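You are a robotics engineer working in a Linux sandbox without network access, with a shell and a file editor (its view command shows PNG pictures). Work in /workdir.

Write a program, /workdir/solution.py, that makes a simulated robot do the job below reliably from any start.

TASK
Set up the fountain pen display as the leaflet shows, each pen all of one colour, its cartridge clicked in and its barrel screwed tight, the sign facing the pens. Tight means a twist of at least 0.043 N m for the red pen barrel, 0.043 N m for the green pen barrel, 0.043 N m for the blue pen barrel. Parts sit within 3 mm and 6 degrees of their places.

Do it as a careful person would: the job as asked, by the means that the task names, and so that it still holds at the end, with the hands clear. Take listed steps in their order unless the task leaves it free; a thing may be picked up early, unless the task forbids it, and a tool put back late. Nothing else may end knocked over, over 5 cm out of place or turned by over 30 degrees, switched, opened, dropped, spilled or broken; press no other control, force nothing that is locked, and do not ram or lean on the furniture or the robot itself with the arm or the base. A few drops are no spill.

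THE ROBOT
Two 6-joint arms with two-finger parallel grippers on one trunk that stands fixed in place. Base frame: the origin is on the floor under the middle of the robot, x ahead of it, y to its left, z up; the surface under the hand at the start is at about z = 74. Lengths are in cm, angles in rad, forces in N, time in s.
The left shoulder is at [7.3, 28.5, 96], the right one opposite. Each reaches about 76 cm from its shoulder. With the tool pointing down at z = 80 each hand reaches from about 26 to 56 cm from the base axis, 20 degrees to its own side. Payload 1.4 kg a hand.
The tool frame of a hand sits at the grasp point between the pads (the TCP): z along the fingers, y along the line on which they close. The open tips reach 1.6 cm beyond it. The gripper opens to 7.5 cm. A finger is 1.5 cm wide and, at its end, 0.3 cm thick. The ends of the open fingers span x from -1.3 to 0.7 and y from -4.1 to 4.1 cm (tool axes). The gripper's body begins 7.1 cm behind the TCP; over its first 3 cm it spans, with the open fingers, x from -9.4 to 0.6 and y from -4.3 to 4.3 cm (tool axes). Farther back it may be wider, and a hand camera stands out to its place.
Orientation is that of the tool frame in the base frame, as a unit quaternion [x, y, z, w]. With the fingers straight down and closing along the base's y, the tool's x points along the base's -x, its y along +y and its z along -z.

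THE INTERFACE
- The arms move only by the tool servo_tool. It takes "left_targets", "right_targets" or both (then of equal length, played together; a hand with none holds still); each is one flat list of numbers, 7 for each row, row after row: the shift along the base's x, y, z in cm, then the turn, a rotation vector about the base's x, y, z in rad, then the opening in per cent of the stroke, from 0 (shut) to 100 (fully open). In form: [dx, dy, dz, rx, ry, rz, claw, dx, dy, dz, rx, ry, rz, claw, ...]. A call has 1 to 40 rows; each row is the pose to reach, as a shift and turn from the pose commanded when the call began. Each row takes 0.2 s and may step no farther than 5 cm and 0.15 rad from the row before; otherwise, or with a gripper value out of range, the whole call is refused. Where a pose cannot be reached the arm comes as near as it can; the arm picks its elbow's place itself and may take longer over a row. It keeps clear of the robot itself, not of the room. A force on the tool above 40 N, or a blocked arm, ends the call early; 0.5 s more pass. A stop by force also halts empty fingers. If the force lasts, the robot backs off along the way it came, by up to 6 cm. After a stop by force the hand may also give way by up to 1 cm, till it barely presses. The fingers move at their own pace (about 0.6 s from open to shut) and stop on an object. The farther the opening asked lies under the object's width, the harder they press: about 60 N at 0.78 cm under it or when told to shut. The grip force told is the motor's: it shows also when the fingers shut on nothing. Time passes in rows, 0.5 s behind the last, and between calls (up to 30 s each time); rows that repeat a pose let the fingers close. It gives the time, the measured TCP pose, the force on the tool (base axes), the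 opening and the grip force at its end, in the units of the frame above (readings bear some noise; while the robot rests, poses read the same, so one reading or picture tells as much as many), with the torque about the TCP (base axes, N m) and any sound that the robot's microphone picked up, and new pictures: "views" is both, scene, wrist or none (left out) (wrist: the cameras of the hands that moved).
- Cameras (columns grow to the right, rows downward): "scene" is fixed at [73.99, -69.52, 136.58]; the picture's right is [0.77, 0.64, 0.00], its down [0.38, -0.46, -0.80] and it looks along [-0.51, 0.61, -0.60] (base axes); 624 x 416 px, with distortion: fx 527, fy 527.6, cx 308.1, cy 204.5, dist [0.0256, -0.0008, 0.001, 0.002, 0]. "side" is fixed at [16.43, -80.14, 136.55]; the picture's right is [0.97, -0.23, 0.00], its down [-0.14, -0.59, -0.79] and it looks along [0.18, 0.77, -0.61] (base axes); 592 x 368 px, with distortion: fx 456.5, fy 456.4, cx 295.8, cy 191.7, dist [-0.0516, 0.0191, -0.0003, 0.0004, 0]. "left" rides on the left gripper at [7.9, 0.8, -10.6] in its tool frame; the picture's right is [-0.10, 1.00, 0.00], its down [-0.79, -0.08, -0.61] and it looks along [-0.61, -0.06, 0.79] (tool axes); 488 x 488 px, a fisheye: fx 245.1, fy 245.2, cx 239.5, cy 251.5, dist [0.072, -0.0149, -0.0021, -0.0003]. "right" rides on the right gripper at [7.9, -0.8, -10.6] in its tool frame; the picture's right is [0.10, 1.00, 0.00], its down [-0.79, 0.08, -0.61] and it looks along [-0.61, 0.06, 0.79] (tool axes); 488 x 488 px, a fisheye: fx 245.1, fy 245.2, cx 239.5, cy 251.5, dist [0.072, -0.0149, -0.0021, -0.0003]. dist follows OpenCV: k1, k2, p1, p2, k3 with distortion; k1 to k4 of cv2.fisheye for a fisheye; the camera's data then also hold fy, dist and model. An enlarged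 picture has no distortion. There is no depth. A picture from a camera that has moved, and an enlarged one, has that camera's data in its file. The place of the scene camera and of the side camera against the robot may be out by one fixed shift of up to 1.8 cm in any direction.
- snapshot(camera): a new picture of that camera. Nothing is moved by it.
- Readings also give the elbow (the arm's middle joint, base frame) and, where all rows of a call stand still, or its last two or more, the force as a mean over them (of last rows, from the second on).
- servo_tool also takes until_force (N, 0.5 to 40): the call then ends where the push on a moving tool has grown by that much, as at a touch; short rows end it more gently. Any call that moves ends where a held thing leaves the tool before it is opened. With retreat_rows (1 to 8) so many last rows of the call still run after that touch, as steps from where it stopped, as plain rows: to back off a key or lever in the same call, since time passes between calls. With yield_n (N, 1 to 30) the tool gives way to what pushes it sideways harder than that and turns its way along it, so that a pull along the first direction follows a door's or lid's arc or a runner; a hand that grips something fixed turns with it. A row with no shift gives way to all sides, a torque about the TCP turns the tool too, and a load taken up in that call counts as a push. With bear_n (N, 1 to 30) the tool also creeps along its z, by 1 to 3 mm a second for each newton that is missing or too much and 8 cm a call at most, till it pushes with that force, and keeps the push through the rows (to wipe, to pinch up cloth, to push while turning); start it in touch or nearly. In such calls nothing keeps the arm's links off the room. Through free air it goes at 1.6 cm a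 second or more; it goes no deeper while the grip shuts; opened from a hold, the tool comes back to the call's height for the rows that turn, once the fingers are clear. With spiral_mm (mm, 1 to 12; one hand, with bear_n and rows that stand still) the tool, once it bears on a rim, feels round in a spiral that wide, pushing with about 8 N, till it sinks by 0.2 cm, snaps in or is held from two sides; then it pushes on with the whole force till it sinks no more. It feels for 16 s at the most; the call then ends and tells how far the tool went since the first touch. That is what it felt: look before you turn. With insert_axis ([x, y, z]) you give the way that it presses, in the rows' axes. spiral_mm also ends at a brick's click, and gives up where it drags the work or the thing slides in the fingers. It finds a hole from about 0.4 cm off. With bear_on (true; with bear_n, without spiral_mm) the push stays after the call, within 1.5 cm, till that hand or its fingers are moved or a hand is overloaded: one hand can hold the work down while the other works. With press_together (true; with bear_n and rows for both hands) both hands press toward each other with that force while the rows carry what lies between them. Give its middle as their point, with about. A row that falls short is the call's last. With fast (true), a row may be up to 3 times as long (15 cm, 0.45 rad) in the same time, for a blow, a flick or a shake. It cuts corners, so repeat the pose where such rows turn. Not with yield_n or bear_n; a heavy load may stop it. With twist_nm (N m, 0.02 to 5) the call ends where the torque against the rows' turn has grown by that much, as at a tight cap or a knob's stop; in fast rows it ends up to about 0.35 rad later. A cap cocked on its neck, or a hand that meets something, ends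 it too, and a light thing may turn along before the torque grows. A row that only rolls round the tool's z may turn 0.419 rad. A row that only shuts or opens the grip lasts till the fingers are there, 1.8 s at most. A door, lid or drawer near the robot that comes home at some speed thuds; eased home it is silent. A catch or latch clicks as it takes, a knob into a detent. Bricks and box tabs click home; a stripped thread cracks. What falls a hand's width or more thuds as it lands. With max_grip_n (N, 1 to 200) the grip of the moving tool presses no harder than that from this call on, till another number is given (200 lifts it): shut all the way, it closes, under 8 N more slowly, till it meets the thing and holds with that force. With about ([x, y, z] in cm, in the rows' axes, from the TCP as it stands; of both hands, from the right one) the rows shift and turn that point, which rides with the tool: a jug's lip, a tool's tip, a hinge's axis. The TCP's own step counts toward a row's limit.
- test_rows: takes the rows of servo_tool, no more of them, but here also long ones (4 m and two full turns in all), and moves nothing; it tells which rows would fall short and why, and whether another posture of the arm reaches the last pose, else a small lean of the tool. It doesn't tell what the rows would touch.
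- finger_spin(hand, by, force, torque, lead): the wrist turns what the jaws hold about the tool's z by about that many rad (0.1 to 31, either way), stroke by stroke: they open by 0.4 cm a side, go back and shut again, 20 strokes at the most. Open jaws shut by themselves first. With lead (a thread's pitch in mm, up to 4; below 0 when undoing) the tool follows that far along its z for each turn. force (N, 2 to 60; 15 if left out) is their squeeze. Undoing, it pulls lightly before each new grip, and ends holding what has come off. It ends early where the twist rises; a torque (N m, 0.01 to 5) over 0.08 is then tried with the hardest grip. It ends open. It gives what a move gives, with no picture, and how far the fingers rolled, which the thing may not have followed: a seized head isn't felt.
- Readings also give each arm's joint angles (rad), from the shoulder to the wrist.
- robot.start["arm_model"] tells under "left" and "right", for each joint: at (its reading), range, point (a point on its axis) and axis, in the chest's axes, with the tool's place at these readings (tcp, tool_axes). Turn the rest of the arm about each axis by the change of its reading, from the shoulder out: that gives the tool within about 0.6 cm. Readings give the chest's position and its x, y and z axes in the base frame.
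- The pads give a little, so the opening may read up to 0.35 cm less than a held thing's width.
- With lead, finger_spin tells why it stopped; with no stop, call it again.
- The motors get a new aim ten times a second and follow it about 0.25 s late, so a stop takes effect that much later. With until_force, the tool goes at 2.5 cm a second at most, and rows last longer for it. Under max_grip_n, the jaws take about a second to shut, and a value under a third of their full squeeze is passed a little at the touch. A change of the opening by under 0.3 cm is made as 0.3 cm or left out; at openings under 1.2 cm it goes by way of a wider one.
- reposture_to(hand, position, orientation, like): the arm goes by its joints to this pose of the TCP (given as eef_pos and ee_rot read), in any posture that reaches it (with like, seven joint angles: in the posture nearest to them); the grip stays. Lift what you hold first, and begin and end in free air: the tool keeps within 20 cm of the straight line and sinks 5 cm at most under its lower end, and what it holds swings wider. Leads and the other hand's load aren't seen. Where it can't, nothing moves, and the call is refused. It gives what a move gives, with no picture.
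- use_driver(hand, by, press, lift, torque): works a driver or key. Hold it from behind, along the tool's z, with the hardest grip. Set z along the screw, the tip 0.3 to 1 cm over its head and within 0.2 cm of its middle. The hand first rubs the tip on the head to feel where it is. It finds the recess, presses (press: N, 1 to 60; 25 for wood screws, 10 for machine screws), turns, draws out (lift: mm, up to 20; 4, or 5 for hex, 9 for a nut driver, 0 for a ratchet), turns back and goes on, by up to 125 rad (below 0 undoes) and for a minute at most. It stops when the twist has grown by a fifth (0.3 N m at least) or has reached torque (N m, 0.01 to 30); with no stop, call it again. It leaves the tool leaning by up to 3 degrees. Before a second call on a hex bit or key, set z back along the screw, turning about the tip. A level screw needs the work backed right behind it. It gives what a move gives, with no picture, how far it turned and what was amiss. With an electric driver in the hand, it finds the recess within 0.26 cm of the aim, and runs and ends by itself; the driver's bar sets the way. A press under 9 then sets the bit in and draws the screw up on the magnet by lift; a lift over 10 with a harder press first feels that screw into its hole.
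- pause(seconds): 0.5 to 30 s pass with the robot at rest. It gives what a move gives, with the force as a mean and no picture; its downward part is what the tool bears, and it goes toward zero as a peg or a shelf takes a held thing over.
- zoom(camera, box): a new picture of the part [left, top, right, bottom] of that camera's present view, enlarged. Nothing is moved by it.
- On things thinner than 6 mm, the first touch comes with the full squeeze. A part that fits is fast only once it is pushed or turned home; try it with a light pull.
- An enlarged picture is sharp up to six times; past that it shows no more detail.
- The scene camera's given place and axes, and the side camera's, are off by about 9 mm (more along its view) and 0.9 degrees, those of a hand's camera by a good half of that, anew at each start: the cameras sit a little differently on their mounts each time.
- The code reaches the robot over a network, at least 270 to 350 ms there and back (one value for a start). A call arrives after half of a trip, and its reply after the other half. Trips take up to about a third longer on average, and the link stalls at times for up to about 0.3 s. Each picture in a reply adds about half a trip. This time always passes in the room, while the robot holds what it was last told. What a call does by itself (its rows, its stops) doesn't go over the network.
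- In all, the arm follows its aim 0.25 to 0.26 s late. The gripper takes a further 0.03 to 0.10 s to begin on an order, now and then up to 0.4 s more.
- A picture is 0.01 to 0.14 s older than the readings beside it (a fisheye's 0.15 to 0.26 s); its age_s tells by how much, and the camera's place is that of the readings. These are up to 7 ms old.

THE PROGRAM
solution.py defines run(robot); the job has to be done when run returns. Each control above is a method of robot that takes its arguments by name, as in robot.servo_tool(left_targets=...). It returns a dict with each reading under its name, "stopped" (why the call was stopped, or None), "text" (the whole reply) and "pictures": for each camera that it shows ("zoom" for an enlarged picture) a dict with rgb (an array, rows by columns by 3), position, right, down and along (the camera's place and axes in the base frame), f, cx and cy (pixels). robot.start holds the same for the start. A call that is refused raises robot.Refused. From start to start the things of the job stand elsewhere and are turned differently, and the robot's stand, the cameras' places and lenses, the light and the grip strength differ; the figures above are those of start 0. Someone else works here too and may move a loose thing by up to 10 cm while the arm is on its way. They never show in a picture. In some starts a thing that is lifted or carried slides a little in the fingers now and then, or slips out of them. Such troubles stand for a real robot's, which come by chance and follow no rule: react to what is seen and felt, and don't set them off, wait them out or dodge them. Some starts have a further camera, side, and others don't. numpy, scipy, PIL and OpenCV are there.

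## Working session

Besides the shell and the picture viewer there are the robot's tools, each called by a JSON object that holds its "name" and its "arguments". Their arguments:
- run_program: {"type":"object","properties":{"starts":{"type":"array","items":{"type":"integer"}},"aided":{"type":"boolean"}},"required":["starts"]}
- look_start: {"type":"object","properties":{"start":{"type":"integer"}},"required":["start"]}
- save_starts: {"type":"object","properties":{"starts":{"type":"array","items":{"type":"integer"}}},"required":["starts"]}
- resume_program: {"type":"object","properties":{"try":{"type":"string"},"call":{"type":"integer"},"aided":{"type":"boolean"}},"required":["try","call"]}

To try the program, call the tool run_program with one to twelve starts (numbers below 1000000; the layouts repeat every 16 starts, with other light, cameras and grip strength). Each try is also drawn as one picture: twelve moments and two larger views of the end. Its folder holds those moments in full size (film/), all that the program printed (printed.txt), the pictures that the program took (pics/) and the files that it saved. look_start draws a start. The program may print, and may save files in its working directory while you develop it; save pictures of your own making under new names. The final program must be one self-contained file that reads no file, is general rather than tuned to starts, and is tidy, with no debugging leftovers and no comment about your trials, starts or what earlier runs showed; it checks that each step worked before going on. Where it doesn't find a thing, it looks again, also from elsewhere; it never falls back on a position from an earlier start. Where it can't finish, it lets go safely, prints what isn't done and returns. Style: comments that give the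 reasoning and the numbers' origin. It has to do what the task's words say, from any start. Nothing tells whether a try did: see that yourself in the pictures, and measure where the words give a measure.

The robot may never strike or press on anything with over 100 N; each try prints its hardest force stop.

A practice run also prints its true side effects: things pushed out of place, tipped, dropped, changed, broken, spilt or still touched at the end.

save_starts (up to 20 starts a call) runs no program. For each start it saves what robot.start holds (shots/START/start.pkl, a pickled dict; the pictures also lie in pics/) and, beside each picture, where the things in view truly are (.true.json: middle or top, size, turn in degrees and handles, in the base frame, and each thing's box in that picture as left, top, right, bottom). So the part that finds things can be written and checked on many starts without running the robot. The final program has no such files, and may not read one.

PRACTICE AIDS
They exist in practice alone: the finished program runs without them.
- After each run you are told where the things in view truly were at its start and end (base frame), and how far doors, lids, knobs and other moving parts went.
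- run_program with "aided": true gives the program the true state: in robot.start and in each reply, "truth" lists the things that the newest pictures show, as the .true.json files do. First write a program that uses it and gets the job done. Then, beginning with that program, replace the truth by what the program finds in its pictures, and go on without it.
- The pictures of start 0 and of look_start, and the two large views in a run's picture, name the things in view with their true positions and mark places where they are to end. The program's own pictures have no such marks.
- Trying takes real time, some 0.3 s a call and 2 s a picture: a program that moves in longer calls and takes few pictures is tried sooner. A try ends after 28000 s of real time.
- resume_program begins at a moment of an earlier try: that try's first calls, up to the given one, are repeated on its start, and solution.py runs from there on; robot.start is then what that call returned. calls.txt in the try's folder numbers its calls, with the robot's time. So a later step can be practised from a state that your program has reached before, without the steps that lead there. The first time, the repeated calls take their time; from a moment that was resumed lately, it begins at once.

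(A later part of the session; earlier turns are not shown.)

```bash
cd /workdir && cat src/70_plan.py src/75_look.py
```

```text
# ----------------------------------------------------------------------------------------------
# Planning: which poses are free, and how to get from one to another.
# ----------------------------------------------------------------------------------------------

TABLE_TOP = [(HERE, (5, -90, 60), (110, 90, TABLE))]
# The robot's deck, post and shoulders, as large as its own guard takes them to be.
TRUNK = [(HERE, (-20, -45, 77), (16.8, 45, 87)), (HERE, (-6, -5, 87), (5, 5, 150)),
         (HERE, (0, 23, 87), (13, 37, 100)), (HERE, (0, -37, 87), (13, -23, 100))]
UPPER_ARM = len(LIMBS[1])
ALL_LIMBS = sum(map(len, LIMBS.values()))


def ball_gaps(a, a_radii, b, b_radii):
    """The least gap between two sets of balls, or between stacks of such sets."""
    a, b = (np.asarray(p - (40, 0, 90), np.float32) for p in (a, b))
    square = (a * a).sum(-1)[..., :, None] + (b * b).sum(-1)[..., None, :] - 2 * a @ np.swapaxes(b, -1, -2)
    return (np.sqrt(np.maximum(square, 0)) - np.float32(a_radii[:, None] + b_radii)).min(axis=(-1, -2))


def load_balls(thing, T):
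    """Balls that fill a thing held at T in the tool frame."""
    balls = np.vstack([fill(low, high, max(1.3, np.subtract(high, low).min() / 2.1)) for _, low, high in thing.boxes])
    return np.c_[apply(T, balls[:, :3]), balls[:, 3]]


class Planner:
    def __init__(self, world):
        self.world, self.random, self.unexplored = world, np.random.default_rng(0), []
        self.failures = []  # (arm, tool pose) of tries that went wrong

    def obstacles(self, ignore=(), table=TABLE_TOP):
        things = self.world.known([*ignore, *(arm.held for arm in self.world.arms)])
        return Boxes(table + TRUNK + self.unexplored + [box for thing in things for box in thing.placed_boxes()])

    def load(self, arm):
        return None if arm.held is None else load_balls(arm.held, arm.held.node.value)

    def clearance(self, arm, angles, gap, boxes, load=None, alone=False):
        """How far the arm stays from the boxes, from itself and from the other arm, for each posture."""
        centres, radii = arm.balls(angles, gap, load)
        room = (boxes.distance(centres[:, :-UPPER_ARM]) - radii[:-UPPER_ARM]).min(axis=1)
        # The camera and what the hand holds can swing against the arm's own long links.
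        own = ball_gaps(centres[:, :-ALL_LIMBS - 7], radii[:-ALL_LIMBS - 7], centres[:, -UPPER_ARM - 2:], radii[-UPPER_ARM - 2:])
        own = np.minimum(own, ball_gaps(centres[:, -ALL_LIMBS - 5:-ALL_LIMBS - 4], radii[-ALL_LIMBS - 5:-ALL_LIMBS - 4],
                                        centres[:, -ALL_LIMBS + 2:], radii[-ALL_LIMBS + 2:]))
        room = np.minimum(room, own + 1.0)
        if not alone:
            other = self.world.other(arm)
            room = np.minimum(room, ball_gaps(centres, radii, *other.balls(other.angles(), other.gap, self.load(other))))
        return room

    def rate(self, arm, poses, gap, lift, touched, load=None):
        """A cost for working at each tool pose, coming down on it from `lift` above; infinite where
        the arm cannot. It is meant to come close to the table and to the things in `touched`."""
        stations = [arm.solve(shift(z=height) @ poses) for height in np.linspace(0, lift, 2 + int(lift / 3))]
        room = np.minimum(stations[0][1], np.min([room for _, room in stations[1:]], axis=0) + 0.02)
        cost, ok = np.full(len(poses), np.inf), room > 0.02
        if ok.any():
            centres, radii = arm.balls(stations[0][0][ok], gap)
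            close = Boxes(TABLE_TOP + [box for thing in touched[1:] for box in thing.placed_boxes()])
            ok[ok] = (close.distance(centres) - radii).min(axis=1) > 0
        if ok.any():
            boxes = self.obstacles(touched, [])
            clear = np.min([self.clearance(arm, angles[ok], gap, boxes, load, True) for angles, _ in stations], axis=0)
            cost[ok] = np.where(clear > 0, np.maximum(0.2 - room[ok], 0) * 8 + np.maximum(1 - clear, 0) ** 2 * 2, np.inf)
        for T in [T for failed, T in self.failures if failed is arm]:
            unlike = np.square((poses - T)[:, :3] / (0.5, 0.5, 0.5, 4)).sum(axis=(1, 2))
            cost += 1.2 * np.exp(-unlike)
        return cost

    def picks(self, arm, part):
        """The ways to pick a part up, as (cost, grip, opening to come with), best first."""
        grips, found = part.pick_grips(), {}
        touched = [part] + ([] if part.parent is None else [part.parent])
        # Where a wall is near, the fingers come with less to spare, at the risk of brushing the part.
        for (spare, risk), span in itertools.product(((1.5, 0), (0.9, 0.6), (0.5, 1.6)), {grip.span for grip in grips}):
            some = [grip for grip in grips if grip.span == span and found.get(grip, (np.inf,))[0] > grip.cost + risk + 0.3]
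            if some:
                poses = np.array([self.open_pose(part, grip, span + spare) for grip in some])
                for grip, cost in zip(some, self.rate(arm, poses, span + spare, 5, touched)):
                    if cost + grip.cost + risk < found.get(grip, (np.inf,))[0]:
                        found[grip] = (cost + grip.cost + risk, grip, span + spare)
        return sorted(found.values(), key=lambda pick: pick[0])

    @staticmethod
    def open_pose(part, grip, opening):
        """The tool's pose for a grip while the fingers are still open: one may rest on the table."""
        T = part.grip_frame() @ grip.entry
        return shift(z=max(0, TABLE + 0.05 + lowest_tip(T, opening, -EZ))) @ T

    def bases(self, part):
        """The part, and what it stands on and in once it is in place."""
        inside = [self.world.cartridges[part.colour]] if isinstance(part, Barrel) else []
        return [part, part.base, self.world.stand] + inside

    def placings(self, arm, part):
        """For each kind of grip with which the arm can set a part in place, the cost of that."""
        best = {}
        for width in {grip.width for grip in part.grips}:
            grips = [grip for grip in part.grips if grip.width == width]
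            poses = part.seats()[0] @ np.array([grip.T for grip in grips])
            for grip, cost in zip(grips, self.rate(arm, poses, width + 1, part.clear + 2.5, self.bases(part))):
                if cost + grip.cost < best.get(grip.kind, np.inf):
                    best[grip.kind] = cost + grip.cost
        return best

    def best_seat(self, arm, part):
        """Which of its like seats the held part can best be set in, or None."""
        poses = part.seats() @ inv(part.node.value)
        cost = self.rate(arm, poses, arm.gap + 1, part.clear + 2.5, self.bases(part), self.load(arm))
        cost += 0.3 * np.square(arm.solve(poses)[0][:, 4:] * (2, 1)).sum(axis=1)
        return int(cost.argmin()) if np.isfinite(cost.min()) else None

    def arc(self, barrel, axis):
        """The widest arc through which a hand can turn a barrel about an upright axis, or None:
        (arm, grip, heading to start from, heading to end at)."""
        arcs = []
        for arm, grip in itertools.product(self.world.arms, barrel.turning_grips):
            away = apply(inv(axis), arm.chain.base[:3, 3])
            headings = math.atan2(-away[1], -away[0]) + np.arange(-150, 151, 5) * DEG
            costs = self.rate(arm, axis @ spin(2, headings) @ grip.T, grip.width + 1.4, 5, self.bases(barrel))
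            for first, count in itertools.product(range(len(costs)), range(4, 31)):
                some = costs[first:first + count + 1]
                if len(some) > count:
                    arcs.append((30 / count + some.max() + 0.5 * grip.cost, arm, grip, headings[first + count], headings[first]))
        cost, *best = min(arcs, key=lambda arc: arc[0])
        return best if np.isfinite(cost) else None

    def meetings(self, held, gap, part, placings):
        """The grips, with their costs, by which a part held at `held` in one hand can be taken by
        the other, and then set in place."""
        own, found = hand_balls(gap + 0.8), []
        for grip in part.grips:
            beside = held @ grip.T
            # The robot's own guard keeps hands apart that point nearly the same way.
            if grip.kind in placings and (beside[2, 2] < math.cos(80 * DEG) or norm(beside[:3, 3]) > 8):
                balls = hand_balls(grip.width + 1.2)
                way = np.array([beside @ shift(z=-back) for back in (0, 2, 5)])
                clear = ball_gaps(apply(way, balls[:, :3]), balls[:, 3], own[:, :3], own[:, 3]).min()
                if clear > 0.2:
                    found.append((placings[grip.kind] + 2 * max(1.2 - clear, 0) + max(beside[2, 2] + 0.1, 0), grip))
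        return sorted(found, key=lambda meeting: meeting[0])

    def fetching(self, part):
        """The best way to get a part into a hand that can set it in place, or None:
        (cost, arm, grip, opening, whether it has to be passed to the other hand)."""
        plans, placings = [], {arm: self.placings(arm, part) for arm in self.world.arms}
        for arm in self.world.arms:
            picks = self.picks(arm, part)
            plans += [(cost + placings[arm][grip.kind] - grip.cost / 2, arm, grip, opening, False)
                      for cost, grip, opening in picks if grip.kind in placings[arm]]
            for cost, grip, opening in picks:
                if cost + 2 > min([plan[0] for plan in plans], default=np.inf):
                    break
                meetings = self.meetings(inv(grip.T), grip.width, part, placings[self.world.other(arm)])
                if meetings:
                    plans.append((cost + 2 + meetings[0][0], arm, grip, opening, True))
        return min(plans, key=lambda plan: plan[0], default=None)

    def handovers(self, giver, held, gap, meetings):
        """Where the hands can meet: yields the giver's angles and the taker's grip, best first."""
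        taker, meetings = self.world.other(giver), meetings[:60]
        beside = np.array([held @ grip.T for _, grip in meetings])
        x, y, z, heading, tilt, roll = grid((30, 37, 44), (-10, 0, 10), (82, 88, 94), np.arange(-90, 91, 22.5) * DEG,
                                            np.arange(-15, 91, 15) * DEG, np.arange(-90, 91, 30) * DEG)
        poses = placed(aimed(heading + np.arctan2(y - giver.chain.base[1, 3], x - 6), tilt) @ spin(2, roll), np.c_[x, y, z])
        angles, room = giver.solve(poses)
        poses, angles, room = (v[room > 0.12] for v in (poses, angles, room))
        boxes, options = self.obstacles(), []
        # Should the part fall, it is to fall only a little way, and on bare table.
        below = self.obstacles(table=[]).distance(poses[:, :3, 3] * (1, 1, 0) + (0, 0, TABLE + 1))
        given = np.maximum(0.3 - room, 0) * 4 + 0.05 * (poses[:, 2, 3] - 82) + 0.08 * np.maximum(6 - below, 0)
        for k, (cost, _) in enumerate(meetings):
            room = np.minimum(taker.solve(poses @ beside[k])[1], taker.solve(poses @ beside[k] @ shift(z=-6))[1])
            total = np.where(room > 0.1, cost + given + np.maximum(0.3 - room, 0) * 4, np.inf)
            options += [(total[n], n, k) for n in np.argsort(total)[:150] if np.isfinite(total[n])]
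        options.sort()
        for first in range(0, len(options), 60):
            _, n, k = (np.array(v) for v in zip(*options[first:first + 60]))
            back = giver.solve(poses[n] @ shift(z=-4))[0]
            ok = np.minimum(*(self.clearance(giver, q, gap + 1.5, boxes, None, True) for q in (angles[n], back))) > 1.5
            mine, radii = giver.balls(angles[n], gap)
            for distance in (0, 6):
                q = taker.solve(poses[n] @ beside[k] @ shift(z=-distance))[0]
                theirs = taker.balls(q, 3.0)[0]
                ok &= self.clearance(taker, q, 3.0, boxes, None, True) > 1.5
                ok &= ball_gaps(mine[:, -ALL_LIMBS:], radii[-ALL_LIMBS:], theirs, radii) > 2.5
                ok &= ball_gaps(theirs[:, -ALL_LIMBS:], radii[-ALL_LIMBS:], mine, radii) > 2.5
            for a, b in zip(n[ok], k[ok]):
                yield angles[a], meetings[b][1]

    def route(self, arm, goal, ignore=()):
        """Postures between which the joints can sweep freely, ending at the goal."""
        boxes, load, start = self.obstacles(ignore), self.load(arm), arm.angles()
        gap = max(arm.gap, arm.opening)
        ends = self.clearance(arm, np.array([start, goal]), gap, boxes, load)
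        tips = arm.chain.fk(np.array([start, goal]))
        stops = [start, goal]
        for T, way in itertools.product(tips, ((0, 0, 4), (0, 0, 9))):
            for back in (0, 4, 9):
                angles, room = arm.solve(shift(*way) @ T @ shift(z=-back))
                stops += [angles] if room > 0 else []
        for margin, extra in ((2.0, 25), (1.2, 90), (0.5, 200)):
            spots = self.random.uniform((24, -45, 86), (52, 45, 106), (8 * extra, 3))
            angles, room = arm.solve(placed(aimed(*self.random.uniform((-2.6, -0.2), (2.6, 0.9), (8 * extra, 2)).T), spots))
            nodes = np.vstack([stops, angles[room > 0.05][:extra]])
            nodes = np.vstack([nodes[:2], nodes[2:][self.clearance(arm, nodes[2:], gap, boxes, load) > margin]])

            def free(a, b):
                path = np.linspace(a, b, 3 + int(np.abs(b - a) @ (50, 40, 35, 25, 20, 10) / 1.6))
                # Close to its ends a route need be no freer than they are.
                away = np.linalg.norm(arm.chain.fk(path)[:, None, :3, 3] - tips[:, :3, 3], axis=2)
                need = np.minimum(margin, (ends - 0.1 + 0.15 * away).min(axis=1))
                return bool(np.all(self.clearance(arm, path, gap, boxes, load) >= need))

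            length = np.abs(nodes[:, None] - nodes) @ (3, 2, 2, 1, 1, 0.6) + 0.3
            checked = set()
            for _ in range(4 * extra):
                before = dijkstra(length, indices=1, return_predecessors=True)[1]
                if before[0] < 0:
                    break
                way = [0]
                while way[-1] != 1:
                    way.append(before[way[-1]])
                for a, b in zip(way, way[1:]):
                    if (a, b) not in checked and not free(nodes[a], nodes[b]):
                        length[a, b] = length[b, a] = np.inf
                        break
                    checked.add((a, b))
                else:
                    return nodes[way]
        raise Trouble(f"no free way for the {arm.name} arm")

    def viewpoint(self, arm, point, ignore=(), distance=22, unlike=(), lowest=0, steep=False):
        """Angles from which the hand's camera sees a point, or None.

        The view should be near, steep, and from another side than the directions in `unlike`.
        """
        heading, tilt, far, slant = grid(np.arange(-170, 171, 20) * DEG, np.arange(-15, 61, 15) * DEG,
                                         distance * np.array([1, 1.3, 1.7, 2.2]), (-0.35, 0.05))
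        R = aimed(heading, tilt)
        # The point is to lie ahead of the fingertips in the picture, where no part of the hand is.
        ray = unit(np.c_[slant, np.zeros(len(slant)), np.ones(len(slant))])
        poses = placed(R, point - np.einsum("nij,nj->ni", R[:, :3, :3], arm.mount.value[:3, 3] + far[:, None] * ray))
        angles, room = arm.solve(poses)
        sight = np.einsum("nij,nj->ni", R[:, :3, :3], ray)
        cost = far / distance + slant + 3 * np.maximum(0.3 - room, 0) + 0.12 * np.abs(angles - arm.angles()).sum(axis=1)
        cost += 6 * (sight[:, 2] + 1) if steep else 2 * np.maximum(sight[:, 2] + 0.8, 0)
        for direction in unlike:
            cost += 6 * np.maximum(sight @ direction - 0.7, 0)
        boxes = self.obstacles()
        hiding = Boxes(TRUNK + [box for thing in self.world.known(ignore) for box in thing.placed_boxes()])
        order = [k for k in np.argsort(cost) if room[k] > 0.03 and poses[k, 2, 3] > lowest and sight[k, 2] < -0.35][:120]
        if order:
            for k, clear in zip(order, self.clearance(arm, angles[order], arm.gap, boxes, self.load(arm))):
                if clear > 2 and not hiding.hide(point[None], point - far[k] * sight[k], 0.2)[0]:
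                    return angles[k]
        return None


# ----------------------------------------------------------------------------------------------
# Getting about and finding things.
# ----------------------------------------------------------------------------------------------


class Lookout:
    def __init__(self, robot):
        self.world = World(robot)
        self.planner, self.colours_known = Planner(self.world), False

    def travel(self, arm, angles, ignore=()):
        stops = self.planner.route(arm, angles, ignore)
        arm.follow(np.vstack([arm.sweep(a, b) for a, b in zip(stops, stops[1:])]))

    def park(self, arm):
        """Out to its own side, where it hides little and is out of the other arm's way."""
        side = np.sign(arm.chain.base[1, 3])
        angles = arm.solve(placed(aimed(0.9 * side, 0), (23, 50 * side, 99)))[0]
        if np.abs(angles - arm.angles()).max() > 0.15:
            self.travel(arm, angles)

    def nearest_arms(self, point):
        return sorted(self.world.arms, key=lambda arm: norm(arm.chain.base[:3, 3] - point))

    def go_and_see(self, arm, point, **options):
        """Point the hand's camera at a place. False if the arm cannot."""
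        self.park(self.world.other(arm))
        angles = self.planner.viewpoint(arm, point, **options)
        if angles is not None:
            self.travel(arm, angles)
        return angles is not None

    def look(self, eye, things, points=None, margin=1.0):
        """Take an enlarged picture and learn from it. Tells for each thing whether it was seen."""
        world = self.world
        view = world.picture(eye, things[-1].corners() if points is None else points, margin)
        if eye in world.arms:
            world.see_fingers(eye, view)
        for block in (world.stand, world.nib_holder, world.barrel_holder):
            if block.known and block not in things:
                world.observe(eye, view, block, 0.8, widen=False)
        return [world.observe(eye, view, thing) for thing in things]

    def spot(self, eye, view, thing):
        """Search a whole picture for a thing, and make sure of it in an enlarged one."""
        for x, y, yaw, _ in self.world.candidates(eye, view, thing, 2):
            T = thing.resting(x, y, yaw)
            corners = np.vstack([apply(T @ local, box_corners(low, high)) for local, low, high in thing.boxes])
            if self.world.locate(eye, self.world.picture(eye, corners, 3.0), thing, thing.sure):
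                return True
        return False

    def find(self, things):
        """Find things anywhere on the table: from the fixed cameras, then with the hands'."""
        world, missing = self.world, list(things)
        last = [thing.middle() for thing in things if thing.known]
        for thing in things:
            thing.known = False

        def search(eye):
            view = world.picture(eye)
            for thing in list(missing):
                if self.spot(eye, view, thing):
                    missing.remove(thing)
                    self.furnish(thing)
            return not missing

        for arm in world.arms:
            self.park(arm)
        if any(search(eye) for eye in world.fixed):
            return
        # What they cannot see lies behind something, so the hands look down from all over.
        places = [(x, y, TABLE) for x in (58, 36) for y in (24, 42, 6, -12, -30, -45)]
        places.sort(key=lambda place: min([norm(place - point) for point in last], default=0))
        for place in map(np.array, places):
            arm = self.nearest_arms(place)[0]
            if self.go_and_see(arm, place, distance=24, lowest=90, steep=True) and search(arm):
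                return
        raise Trouble("cannot find the " + ", the ".join(thing.name for thing in missing))

    def furnish(self, holder):
        """What stands in a holder is known as soon as the holder is."""
        world = self.world
        if holder is world.nib_holder and not world.sign.known:
            world.put(world.sign, holder, holder.SIGN, variances(0.05, 0.05, 0.03, 0.03, 0.005, 0.005))
        if holder is world.barrel_holder and not world.barrels["red"].known:
            self.set_out(world.barrels, COLOURS)
            self.set_out(world.cartridges, COLOURS)

    def set_out(self, parts, order):
        holder = self.world.barrel_holder
        for colour, x in zip(order, holder.PLACES):
            part = parts[colour]
            self.world.put(part, holder, shift(x, *part.in_holder), variances(0.03, 0.03, 0.02, 0.012, 0.012, 0.1))

    def read_colours(self, eye):
        """Which colour stands where in the barrel holder. False if the picture leaves a doubt."""
        world, holder = self.world, self.world.barrel_holder
        view = world.picture(eye, np.vstack([holder.corners(), holder.middle() + 9 * EZ]))
        if not world.observe(eye, view, holder):
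            return False
        for parts in (world.barrels, world.cartridges):
            rod, votes = parts["red"], []
            for x in holder.PLACES:
                points = np.add((x, *rod.in_holder), np.outer(np.linspace(0.35, 0.7, 8) * rod.length, EZ))
                shades = view.shades(view.pixels(apply(inv(eye.camera()) @ holder.pose(), points)), world.table_colour[eye])
                votes.append({colour: int(np.sum(shades == SHADES.index(colour))) for colour in COLOURS})
            tally = sorted((sum(vote[colour] for vote, colour in zip(votes, order)), order)
                           for order in itertools.permutations(COLOURS))
            if tally[-1][0] < tally[-2][0] + 5:
                return False
            self.set_out(parts, tally[-1][1])
        return True

    def recognise(self, eye, view, block):
        """Learn from a known block how a camera stands, however far out that is."""
        return self.world.observe(eye, view, block, 0.85, widen=False) or self.world.locate(eye, view, block, 0.8, anew=False)

    def calibrate(self, arm):
        """The joints read some degrees wrong. Views of the blocks from four sides tell by how much."""
        world, sides = self.world, []
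        holders = sorted((world.nib_holder, world.barrel_holder), key=lambda h: norm(h.middle() - arm.chain.base[:3, 3]))
        for turn in range(8):
            target = holders[0] if turn in (1, 2, 5) else world.stand
            if not self.go_and_see(arm, target.middle(), ignore=[target], distance=26 + 2 * turn % 6, unlike=sides, lowest=93):
                continue
            view = world.picture(arm)
            world.see_fingers(arm, view)
            if self.recognise(arm, view, target):
                for block in (world.stand, *holders):
                    if block is not target:
                        world.observe(arm, view, block, 0.85, widen=False)
                self.look(arm, [target])
                if target is world.barrel_holder and not self.colours_known:
                    self.colours_known = self.read_colours(arm)
                sides.append(unit(target.middle() - arm.camera()[:3, 3]))
            if len(sides) == 4:
                return
        if not sides:
            raise Trouble(f"the {arm.name} hand's camera does not find the stand")

    def survey(self):
        world = self.world
        for arm in world.arms:
            world.see_fingers(arm, arm.lens)
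        # Till all is found, the hands keep above the tallest part and short of the leaflet.
        self.planner.unexplored = [(HERE, (14, -70, TABLE), (90, 70, 85)), (HERE, (60, -70, TABLE), (90, 70, 101))]
        self.find([world.stand, world.barrel_holder, world.nib_holder, world.leaflet])
        self.planner.unexplored.pop()
        for eye in world.fixed:
            self.recognise(eye, world.picture(eye, world.stand.corners(), 5), world.stand)
        self.colours_known = any(self.read_colours(eye) for eye in world.fixed)
        for arm in world.arms:
            self.calibrate(arm)
        for arm in self.nearest_arms(world.barrel_holder.middle()) * 2:
            if not self.colours_known and self.go_and_see(arm, world.barrel_holder.middle(), ignore=world.things):
                self.colours_known = self.read_colours(arm)
        if not self.colours_known:
            raise Trouble("cannot tell the colours in the barrel holder")
        self.find([world.bottle, *world.nibs.values()])
        self.planner.unexplored = []
```

```bash
cd /workdir && cat src/80_skills.py src/85_job.py dev/hooks.py dev/m1.py dev/cp.py build.sh dev/L dev/ed.py
```

```text
# ----------------------------------------------------------------------------------------------
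# Picking parts up, passing them from hand to hand, and setting them in place.
# ----------------------------------------------------------------------------------------------


class Hands(Lookout):
    def close_in(self, arm, goal, back, look, within):
        """Bring the tool to goal(), which shifts as look() improves the belief."""
        for _ in range(4):
            arm.come_down(goal(), back)
            look()
            miss = goal()[:3, 3] - arm.pose()[:3, 3]
            along = miss @ unit(back)
            if norm(miss - along * unit(back)) < within and abs(along) < 0.3:
                return

    def insist_on(self, arm, part, wide=False):
        """Look at a part with the hand's camera, first with the block that it stands in if `wide`.
        It must not be missing."""
        block = [part.parent] if wide and isinstance(part.parent, Thing) else []
        if self.look(arm, block + [part], margin=7.0 if block else 2.0)[-1] is False:
            raise Trouble(f"the {part.name} is not where it was")

    def shut_on(self, arm, part, width, force):
        """Grip a part, and take it to lie between the pads."""
        arm.grip(0, force)
        if not width - 0.4 < arm.gap < width + 0.3:
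            raise Trouble(f"the {arm.name} hand shut to {arm.gap:.2f} cm on the {part.name}")
        T = inv(arm.pose()) @ part.pose()
        pad = np.array([0, 0, TIP - 0.5])
        T = shift(*pad) @ pose(swing(T[:3, :3] @ part.face(T[1, :3], width), EY)) @ shift(*-pad) @ T
        T[1, 3] = 0
        arm.held = part
        self.world.put(part, arm, T, part.play(0.12) + variances(0, 0, 0, 0, 0, 0.1))

    def let_go(self, arm, spare=1.4):
        arm.held = None
        arm.grip(arm.gap + spare)

    def reach_for(self, arm, part, grip, opening):
        """Bring the open fingers down round a part. Returns how far up they are free of it again."""
        def goal(height):
            return shift(z=height) @ self.planner.open_pose(part, grip, opening)

        self.park(self.world.other(arm))
        arm.opening = opening
        over = part.corners()[:, 2].max() + 0.4 + lowest_tip(goal(0), opening, -EZ)
        self.travel(arm, arm.solve(goal(over + 3.5))[0])
        self.insist_on(arm, part, wide=True)
        self.close_in(arm, lambda: goal(over), 1.6 * EZ, lambda: self.insist_on(arm, part), (opening - grip.span) / 6)
        if part.lies():
            # The table sets the depth: the fingertips rest on it with about a newton.
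            arm.move(shift(z=-0.4) @ part.grip_frame() @ grip.entry, 0.4, free=False)
        else:
            arm.move(goal(0), 0.5)
        return over

    def pick(self, arm, part, grip, opening):
        """Pick a part up from where it rests."""
        over = self.reach_for(arm, part, grip, opening)
        self.shut_on(arm, part, grip.width, part.squeeze)
        arm.move(shift(z=over + 2.5) @ arm.pose(), 0.5)
        self.check_hold(arm)

    def rise(self, arm, part):
        """Take the open fingers up off a part."""
        arm.move(shift(z=part.corners()[:, 2].max() + 1.5 + lowest_tip(arm.pose(), arm.gap, -EZ)) @ arm.pose(), 0.5)

    def check_hold(self, arm):
        """See how a part lies in the hand, as it may have slid."""
        part = arm.held
        if arm.gap < 0.15:
            raise Trouble(f"the {part.name} has slipped out of the hand")
        self.world.belief.loosen(part.node, part.play(0.05))
        self.insist_on(arm, part)

    def hand_over(self, giver, part):
        taker = self.world.other(giver)
        meetings = self.planner.meetings(part.node.value, giver.gap, part, self.planner.placings(taker, part))
        self.park(taker)
        for angles, grip in itertools.islice(self.planner.handovers(giver, part.node.value, giver.gap, meetings), 0, 200, 40):
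            def goal(back):
                return part.pose() @ grip.T @ shift(z=-back)

            self.travel(giver, angles)
            self.check_hold(giver)
            taker.opening = grip.width + 1.4
            if taker.can_reach([goal(6), goal(3), goal(-0.5)]):
                break
        else:
            raise Trouble(f"the hands find no place to pass the {part.name}")
        over = 0.4 + lowest_tip(inv(part.pose()) @ goal(0) @ shift(z=0), 0, -EZ) + part.boxes[-1][2][2]
        self.travel(taker, taker.solve(goal(over + 4))[0])
        self.insist_on(taker, part)
        self.close_in(taker, lambda: goal(over), -1.6 * goal(0)[:3, 2], lambda: self.insist_on(taker, part), 0.15)
        self.close_in(taker, lambda: goal(0), -(over + 0.6) * goal(0)[:3, 2], lambda: self.insist_on(taker, part), 0.12)
        self.shut_on(taker, part, grip.width, part.squeeze)
        self.let_go(giver, 1.0)
        giver.move(giver.pose() @ shift(z=-5), 0.5)
        self.check_hold(taker)

    def fetch(self, part):
        """Get a part into a hand that can set it in place. Returns that arm."""
        plan = self.planner.fetching(part)
        if plan is None:
            raise Trouble(f"no hand can get at the {part.name}")
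        _, arm, grip, opening, passed = plan
        self.pick(arm, part, grip, opening)
        if not passed:
            return arm
        self.hand_over(arm, part)
        return self.world.other(arm)

    def sight(self, arm, part, wide):
        """See a held part and its seat together."""
        world = self.world
        things = [world.stand] + [thing for thing in self.planner.bases(part)[1:] if thing is not world.stand] + [part]
        points = np.vstack([part.corners(), apply(part.seats()[0], part.entry * EZ)])
        seen = self.look(arm, things, points, 6.0 if wide else 2.0)
        if seen[0] is False or seen[-1] is False:
            raise Trouble(f"the {part.name if seen[0] else 'stand'} is not where it was")
        if wide:
            for eye in world.fixed:
                self.look(eye, things, points, 4.0)

    def set_in(self, arm, part):
        """Lower a held part into its seat, as far as it goes lightly."""
        self.park(self.world.other(arm))
        turned = self.planner.best_seat(arm, part)
        if turned is None:
            raise Trouble(f"the {arm.name} hand cannot set the {part.name} in place")

        def seat():
            return part.seats()[turned]

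        self.travel(arm, arm.solve(shift(z=part.clear + 2.5) @ seat() @ inv(part.node.value))[0])
        self.check_hold(arm)
        self.sight(arm, part, True)
        if not (self.peck_in if part.leans is None else self.slide_in)(arm, part, seat):
            raise Trouble(f"the {part.name} does not go into its place")

    def peck_in(self, arm, part, seat):
        """A rod's chamfer catches from about a millimetre off. It is tried there, then round about."""
        def goal(height, aside=(0, 0)):
            return shift(*aside, height) @ seat() @ inv(part.node.value)

        def off():
            return part.pose()[:3, 3] - seat()[:3, 3] + part.close_fit * (part.pose()[:3, 2] - EZ)

        self.close_in(arm, lambda: goal(part.clear + 0.5), 1.5 * EZ, lambda: self.sight(arm, part, True), 0.12)
        if part.clear > part.entry:
            self.close_in(arm, lambda: goal(part.entry + 0.4), 1.3 * EZ, lambda: self.sight(arm, part, False), 0.08)
        misses, dip = [], 0.3
        for _ in range(12):
            # Held up by the rim, a tilted hand slides off sideways, so it is aimed only just under it.
            arm.come_down(goal(part.entry - dip, next_try(misses)), (dip + 1.2) * EZ, free=False)
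            misses.append(off()[:2])
            arm.press([1, 2, 3, 3], part.pose()[:3, 3])
            if off()[2] < part.entry - 0.38:
                return True
            self.world.belief.loosen(part.node, part.play(0.03))
            self.world.touch(part, part.entry)
            self.sight(arm, part, False)
            dip = 0.1
        return False

    def slide_in(self, arm, part, seat):
        """A square part has half a millimetre of play and no chamfer. So it leans, dips one corner
        well inside the hole, slides that against the two walls, and is stood up along them."""
        def goal(way, height, inset, leans):
            corner = np.r_[way * part.boxes[0][2][:2], 0]
            lean = spin(2, way[0] * way[1] * leans[2]) @ spin(0, -way[1] * leans[0]) @ spin(1, way[0] * leans[1])
            return seat() @ shift(*corner + np.r_[-way * inset, height]) @ lean @ shift(*-corner) @ inv(part.node.value)

        def cost(way):
            T = goal(way, part.entry - 0.5, part.inset, part.leans)
            return self.planner.rate(arm, T[None], arm.gap, 2, self.planner.bases(part), self.planner.load(arm))[0]

        ways = sorted(map(np.array, itertools.product((-1, 1), repeat=2)), key=cost)
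        for way in ([way for way in ways if cost(way) <= cost(ways[0]) + 1.5] * 4)[:4]:
            def hover():
                return goal(way, part.entry + 0.5, part.inset, part.leans)

            self.close_in(arm, hover, 1.5 * EZ, lambda: self.sight(arm, part, True), 0.12)
            arm.come_down(goal(way, part.entry - 0.25, part.inset, part.leans), 1.4 * EZ, free=False)
            # Each stage: rows, depth, what is left of the inset (x, y) and of the leans, force (x, y, down).
            stages = np.array([(0, 0.25, 1, 1, 1, 1, 1, 0, 0, 0), (3, 0.3, 1, 1, 1, 1, 1, 0, 0, 1.5),
                               (7, 0.5, 1, 0, 1, 1, 0, 0, 2.5, 1.5), (6, 0.6, 0, 0, 0.6, 1, 0, 3, 2, 1.5),
                               (7, part.entry, 0, 0, 0.2, 0, 0, 2, 1, 3), (5, part.entry, 0, 0, 0, 0, 0, 0, 0, 4)])
            rows = np.cumsum(stages[:, 0])
            steps = np.column_stack([np.interp(np.arange(1, rows[-1] + 1), rows, column) for column in stages.T[1:]])
            arm.push_along(np.array([goal(way, part.entry - s[0], s[1:3] * part.inset, s[3:6] * part.leans) for s in steps]),
                           steps[:, 6:] * np.r_[way, -1] @ seat()[:3, :3].T, seat()[:3, 3])
            arm.press([3, 1, 0], seat()[:3, 3])
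            self.world.belief.loosen(part.node, part.play(0.15))
            self.sight(arm, part, True)
            if apply(inv(seat()) @ part.pose(), rectangle(0, 0, 0, *part.boxes[0][2][:2]))[:, 2].max() < 0.5:
                return True
            arm.move(shift(z=part.entry + 1) @ arm.pose(), 0.4)
            self.check_hold(arm)
        return False

    def push_home(self, arm, part):
        """Press a part down in its seat: a cartridge ever harder till it snaps in (at 5 to 25 N)."""
        point, home, force = part.pose()[:3, 3], True, 5
        if isinstance(part, Cartridge):
            for force in np.arange(5, 31, 2.5):
                arm.press([force - 1, force], point)
                home = arm.heard()
                if home:
                    break
        else:
            arm.press([3, 4, force, force], point)
        arm.press(np.r_[np.arange(force, 0, -3.0), 0, 0], point)
        return home

    def screw(self, barrel):
        """Screw a barrel tight in strokes about its axis, as few places let a hand stand upright."""
        nib = barrel.base

        def axis():
            return nib.seats()[0] @ barrel.seat @ shift(z=-barrel.THREAD / 2)

        def sweep(a, b, step):
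            part = np.linspace(0, 1, 4 + int(abs(b - a) / (step * DEG)))[1:]
            return axis() @ spin(2, a + (b - a) * (0.5 * part + 0.25 * (1 - np.cos(math.pi * part)))) @ grip.T

        def stroke(push):
            arm.push_along(sweep(first, last, 5), -push * EZ, axis()[:3, 3])
            self.world.picture(arm)  # a picture comes with exact readings of the joints
            return arm.twist(axis()[:3, 3])

        arc = self.planner.arc(barrel, axis())
        if arc is None:
            raise Trouble(f"no hand can turn the {barrel.name}")
        arm, grip, first, last = arc
        self.world.put(barrel, nib, inv(nib.pose()) @ axis(), barrel.play(0.1))
        self.reach_for(arm, barrel, Grip(spin(2, first) @ grip.T, grip.width, 0, True), grip.width + 1.4)
        # The pads slip on the barrel at about 0.1 N m under 15 N: over twice what is asked for, and
        # half of what wrenches the nib round in its socket.
        idle, squeeze, felt, turned = stroke(0), 15, 0, 0.0
        while turned < 6 * 2 * math.pi:
            arm.follow(arm.solve(sweep(last, first, 6))[0])
            arm.grip(0, squeeze)
            if abs(arm.gap - grip.width) > 0.3:
                raise Trouble(f"the {barrel.name} is not between the fingers")
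            twist = stroke(2) - idle
            log('twist %.3f idle %.3f turned %.0f told %s' % (twist, idle, turned / DEG, arm.reply[arm.name + '_torque'][2]))
            turned += first - last
            felt = felt + 1 if twist > 0.065 else 0
            if felt == 2:
                # Turning back takes the strain off and leaves the nib in the middle of its play.
                arm.push_along(sweep(last, last + 12 * DEG, 3), np.zeros(3), axis()[:3, 3])
            arm.grip(grip.width + 1.4)
            if felt == 2:
                break
            if turned > 3.3 * 2 * math.pi and not felt:
                squeeze = min(squeeze + 2, 25)
        self.rise(arm, barrel)
        if felt < 2:
            raise Trouble(f"the {barrel.name} does not get tight")
        return arm


def next_try(misses):
    """Where to come down next: at the likeliest place for the hole, given where it was not."""
    places = np.column_stack(grid(*[np.arange(-0.3, 0.31, 0.02)] * 2))
    chance = np.exp(-0.5 * np.square(places / 0.09).sum(axis=1))
    for miss in misses:
        chance *= 1 - 0.9 * np.exp(-0.5 * np.square((places - miss) / 0.055).sum(axis=1))
    return places[chance.argmax()]


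# ----------------------------------------------------------------------------------------------
# The job, in the leaflet's order: nib units, cartridges, barrels, then the sign and the ink.
# ----------------------------------------------------------------------------------------------


class Job(Hands):
    def __init__(self, robot):
        super().__init__(robot)
        self.done = []

    def inspect(self, arm, part):
        """See that a part sits in its place."""
        self.world.belief.loosen(part.node, part.play(0.12))
        self.sight(arm, part, True)
        off = min((gap_between(seat, part.pose()) for seat in part.seats()), key=norm)
        log('OFF', part.name, off[:3], off[3:] / DEG)

    def install(self, part):
        world = self.world
        arm = self.fetch(part)
        self.set_in(arm, part)
        home = self.push_home(arm, part)
        world.attach(part, part.base)
        self.let_go(arm)
        self.rise(arm, part)
        self.inspect(arm, part)
        if not home:
            raise Trouble(f"the {part.name} does not click in")
        if isinstance(part, Barrel):
            self.inspect(self.screw(part), part)

    def parts(self):
        """The far pens come first, so that no hand has to reach over a finished one."""
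        world = self.world
        colours = sorted(COLOURS, key=lambda colour: -min(
            norm(world.nibs[colour].seats()[0][:3, 3] - arm.chain.base[:3, 3]) for arm in world.arms))
        return [parts[colour] for parts in (world.nibs, world.cartridges, world.barrels)
                for colour in colours] + [world.sign, world.bottle]


# ======================= development hooks (not in the final program) =======================
import os, pickle, sys, time, traceback
np.set_printoptions(precision=2, suppress=True, linewidth=200)
exec(open('/workdir/dev/draw.py').read())
class DEV: calls=0; t=0.0; depth=0; n=0; job=None; f=None; view=None; items=[]; notes=[]; pics=0; robot=None
def log(*a):
    if DEV.f is None: DEV.f=open('log.txt','w'); os.makedirs('ov',exist_ok=True)
    print('%4d %4.0f'%(DEV.calls,DEV.t),' '*DEV.depth,*a,file=DEV.f,flush=True)
def nm(x):
    if hasattr(x,'name'): return x.name
    if isinstance(x,Grip):
        return 'grip(tilt %.0f w %.2f span %.2f c %.1f)'%(math.degrees(math.atan2(-x.T[2,0],-x.T[2,2])),x.width,x.span,x.cost)
    if isinstance(x,(list,tuple)): return '['+','.join(nm(y) for y in x)+']'
    if isinstance(x,float): return '%.2f'%x
    if isinstance(x,np.ndarray): return str(x) if x.size<8 else 'arr'
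    return '' if callable(x) else str(x)
class Spy:
    def __init__(s,r): s.__dict__['r']=r
    def __getattr__(s,k):
        f=getattr(s.r,k)
        if k in('start','Refused'): return f
        def call(**kw):
            DEV.calls+=1; r=f(**kw); DEV.t=r.get('time_s',DEV.t)
            if k in('zoom','snapshot'): DEV.pics+=1
            odd=[l for l in r['text'].split('\n') if any(w in l.lower() for w in('sound','click','thud','crack','short','heard','left the'))]
            if r.get('stopped') or odd: log('!!',k,r.get('stopped'),' / '.join(odd)[:300])
            return r
        return call
    def __reduce__(s): return (int,())
def traced(cls,*names):
    for n in names:
        def mk(f,n):
            def g(self,*a,**k):
                log('>',n,*[nm(x) for x in a]); DEV.depth+=1
                try: return f(self,*a,**k)
                finally: DEV.depth-=1
            return g
        if hasattr(cls,n): setattr(cls,n,mk(getattr(cls,n),n))
def flush_view():
    if DEV.view is not None:
        v,name=DEV.view
        cv2.imwrite('ov/%s.jpg'%name,draw(v,DEV.items,1.0,0.6,name+'\n'+'\n'.join(DEV.notes))[...,::-1])
    DEV.view,DEV.items,DEV.notes=None,[],[]
_pic=World.picture
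def picture(self,eye,*a,**k):
    flush_view(); v=_pic(self,eye,*a,**k); v.tag='%04d_%s'%(DEV.calls,eye.name); DEV.view=(v,v.tag); return v
World.picture=picture
def note(view,th,fit,col,what):
    if DEV.view and DEV.view[0] is view and fit.seen:
        DEV.items.append((th.outline,fit.T,col)); DEV.notes.append('%s %s %.2f/%d'%(what,th.name,fit.agree,fit.seen))
_fit,_learn,_search,_obs=World.fit,World.learn,World.search,World.observe
def fit(self,eye,view,th,*a,**k):
    f=_fit(self,eye,view,th,*a,**k); f.view=view; DEV.last=f if not k else DEV.last; return f
def search(self,eye,view,th,least):
    f=_search(self,eye,view,th,least)
    if f is None: log('  search',eye.name,th.name,'none')
    else: f.view=view
    return f
def learn(self,eye,th,f):
    if len(f.rows)==1: log('  %s roll %.1f'%(eye.name,f.rest[0]*0.02/DEG)); return _learn(self,eye,th,f)
    rd,nd=lambda: inv(eye.camera())@th.pose(),eye.camera_nodes()+th.nodes()
    su=self.belief.surprise(rd,nd,f); T0=rd(); _learn(self,eye,th,f); T1=rd(); d=gap_between(T0,T1)
    note(f.view,th,Fit(T1,agree=f.agree,seen=f.seen),(0,255,255),'')
    log('  %s sees %s %.2f/%d su %.1f d %s r %s'%(eye.name,th.name,f.agree,f.seen,su,10*(T1-T0)[:3,3].round(2),(d[3:]/DEG).round(1)))
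    with open('fits.pkl','ab') as o: pickle.dump((getattr(f.view,'tag',None),th.name,T1,f.agree,eye.camera(),th.parent and th.parent.name),o)
def observe(self,eye,view,th,*a,**k):
    r=_obs(self,eye,view,th,*a,**k)
    if r is False: note(view,th,DEV.last,(255,0,0),'NO'); log('  %s MISSES %s %.2f/%d'%(eye.name,th.name,DEV.last.agree,DEV.last.seen))
    return r
World.fit,World.learn,World.search,World.observe=fit,learn,search,observe
_follow,_grip=Arm.follow,Arm.grip
def follow(self,path,*a,**k):
    _follow(self,path,*a,**k); T=self.pose()
    log('  %s %d rows at %s miss mm %s q %s'%(self.name,len(path),T[:3,3].round(1),(10*(T-self.chain.fk(path[-1]))[:3,3]).round(1),np.round(1e3*(self.angles()-path[-1])).astype(int)))
def grip(self,*a,**k):
    _grip(self,*a,**k); log('  %s grip %s -> gap %.2f force %.1f'%(self.name,a,self.gap,self.reply[self.name+'_grasp_force']))
Arm.follow,Arm.grip=follow,grip
for cls in (Lookout,Hands,globals().get('Job')):
    if cls: traced(cls,*[n for n,f in vars(cls).items() if callable(f) and n[0]!='_' and n not in
        ('look','nearest_arms','park','travel','furnish','set_out','insist_on','spot') and not isinstance(f,staticmethod)])
def report(job):
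    w=job.world
    for th in w.known():
        T=th.pose(); log('  =',th.name,apply(T,(0,0,getattr(th,'length',0)/2)).round(2),'yaw %.1f'%(yaw_of(T)/DEG if not(isinstance(th,Rod) and th.lies()) else math.atan2(-T[1,2],-T[0,2])/DEG-90),'lean %.1f'%(lean_of(T)/DEG),th.parent and th.parent.name)
    for a in w.arms: log('  =',a.name,'offsets',a.offset.value/DEG,'sd',np.sqrt(np.diag(w.belief.P)[a.offset.at])/DEG,'foot',a.foot.value*(1,1,1,1e3,1e3,1e3),'cap %.3f'%(0.13*np.exp(a.cap.value[2])),'sd %.2f'%w.belief.P[a.cap.at,a.cap.at][2,2]**.5)
def save(job,name):
    for e in job.world.arms+job.world.fixed: e.lens._blurred={}
    for a in job.world.arms: a.reply={k:v for k,v in a.reply.items() if k!='pictures'}
    pickle.dump((job,DEV.calls),open('cp_%s.pkl'%name,'wb')); log('CHECKPOINT',name,DEV.calls)
def load(path,robot):
    job,DEV.calls=pickle.load(open(path,'rb')); job.world.robot=robot
    for a in job.world.arms: a.robot=robot
    return job
class _M: pass
_m=_M(); _m.__dict__=globals(); sys.modules['sol']=_m
for _c in list(globals().values()):
    if isinstance(_c,type) and _c.__module__==Thing.__module__ and _c is not Thing: _c.__module__='sol'
Thing.__module__='sol'
def run(robot):
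    t0=time.process_time()
    try: main(Spy(robot))
    except Exception as e:
        log(traceback.format_exc()); print('EXC',repr(e)[:200])
    flush_view()
    if DEV.job: report(DEV.job)
    print('calls',DEV.calls,'pics',DEV.pics,'t %.0f'%DEV.t,'cpu %.0f'%(time.process_time()-t0))
def main(robot):
    job=DEV.job=Job(robot); job.survey(); report(job); save(job,'0')
    for k,part in enumerate(job.parts()):
        job.install(part); save(job,'%d'%(k+1))
    for a in job.world.arms: job.park(a)
# load a checkpoint offline: exec this, then job=cp(path)
import types,sys,pickle,glob,os,time,json
_s=types.ModuleType('sol'); sys.modules['sol']=_s; _s.__dict__['__name__']='sol'
for f in sorted(glob.glob('/workdir/src/[0-8]*.py')): exec(compile(open(f).read(),f,'exec'),_s.__dict__)
exec(open('/workdir/dev/draw.py').read(),_s.__dict__)
globals().update({k:v for k,v in _s.__dict__.items() if not k.startswith('__')})
np.set_printoptions(precision=2,suppress=True,linewidth=170)
def cp(path): return pickle.load(open(path,'rb'))[0]
def loadpic(f):
    p={k:(np.array(v) if isinstance(v,list) else v) for k,v in json.load(open(f[:-4]+'.json')).items()}
    p['rgb']=cv2.imread(f)[...,::-1].copy(); return p
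def fits(run):
    out=[]
    with open(run+'/fits.pkl','rb') as f:
        while True:
            try: out.append(pickle.load(f))
            except EOFError: return out
def pics(run):
    """tag -> file, by order"""
    tags=sorted(os.path.basename(f)[:-4] for f in glob.glob(run+'/ov/*.jpg')); fs=sorted(glob.glob(run+'/pics/*.png'))
    return dict(zip(tags,fs[len(fs)-len(tags):]))
#!/bin/bash
# ./build.sh            -> final program;  ./build.sh dev/m1.py -> with hooks and that main
cd /workdir; cat src/*.py > solution.py
[ -n "$1" ] && cat dev/hooks.py $1 >> solution.py
python -c "import ast;ast.parse(open('solution.py').read())" && wc -l solution.py
#!/bin/bash
# dev/L [run] [from-pattern]: the log of a run, short
d=$(ls -d /workdir/runs/${1:-}* | tail -1); echo $d
if [ -n "$2" ]; then sed -n "/$2/,\$p" $d/log.txt; else cat $d/log.txt; fi | grep -v '  = \|^  File\|^    .*[~^]\{3\}\|^    try: return' | sed 's/  */ /g;s/\[ /[/g;s/ \]/]/g;s/\. / /g;s/\.\]/]/g' | cut -c1-170
def sub(p,*pairs):
    import glob
    p=glob.glob('/workdir/src/%s*'%p)[0] if not p.startswith('/') else p
    s=open(p).read()
    for a,b in zip(pairs[::2],pairs[1::2]):
        assert s.count(a)==1,(p,s.count(a),a)
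        s=s.replace(a,b)
    open(p,'w').write(s)
def between(p,a,b,new):
    import glob
    p=glob.glob('/workdir/src/%s*'%p)[0]; s=open(p).read()
    assert s.count(a)==1,(p,s.count(a),a)
    i=s.index(a); j=s.index(b,i+1) if b else len(s)
    open(p,'w').write(s[:i]+new+s[j:])
```

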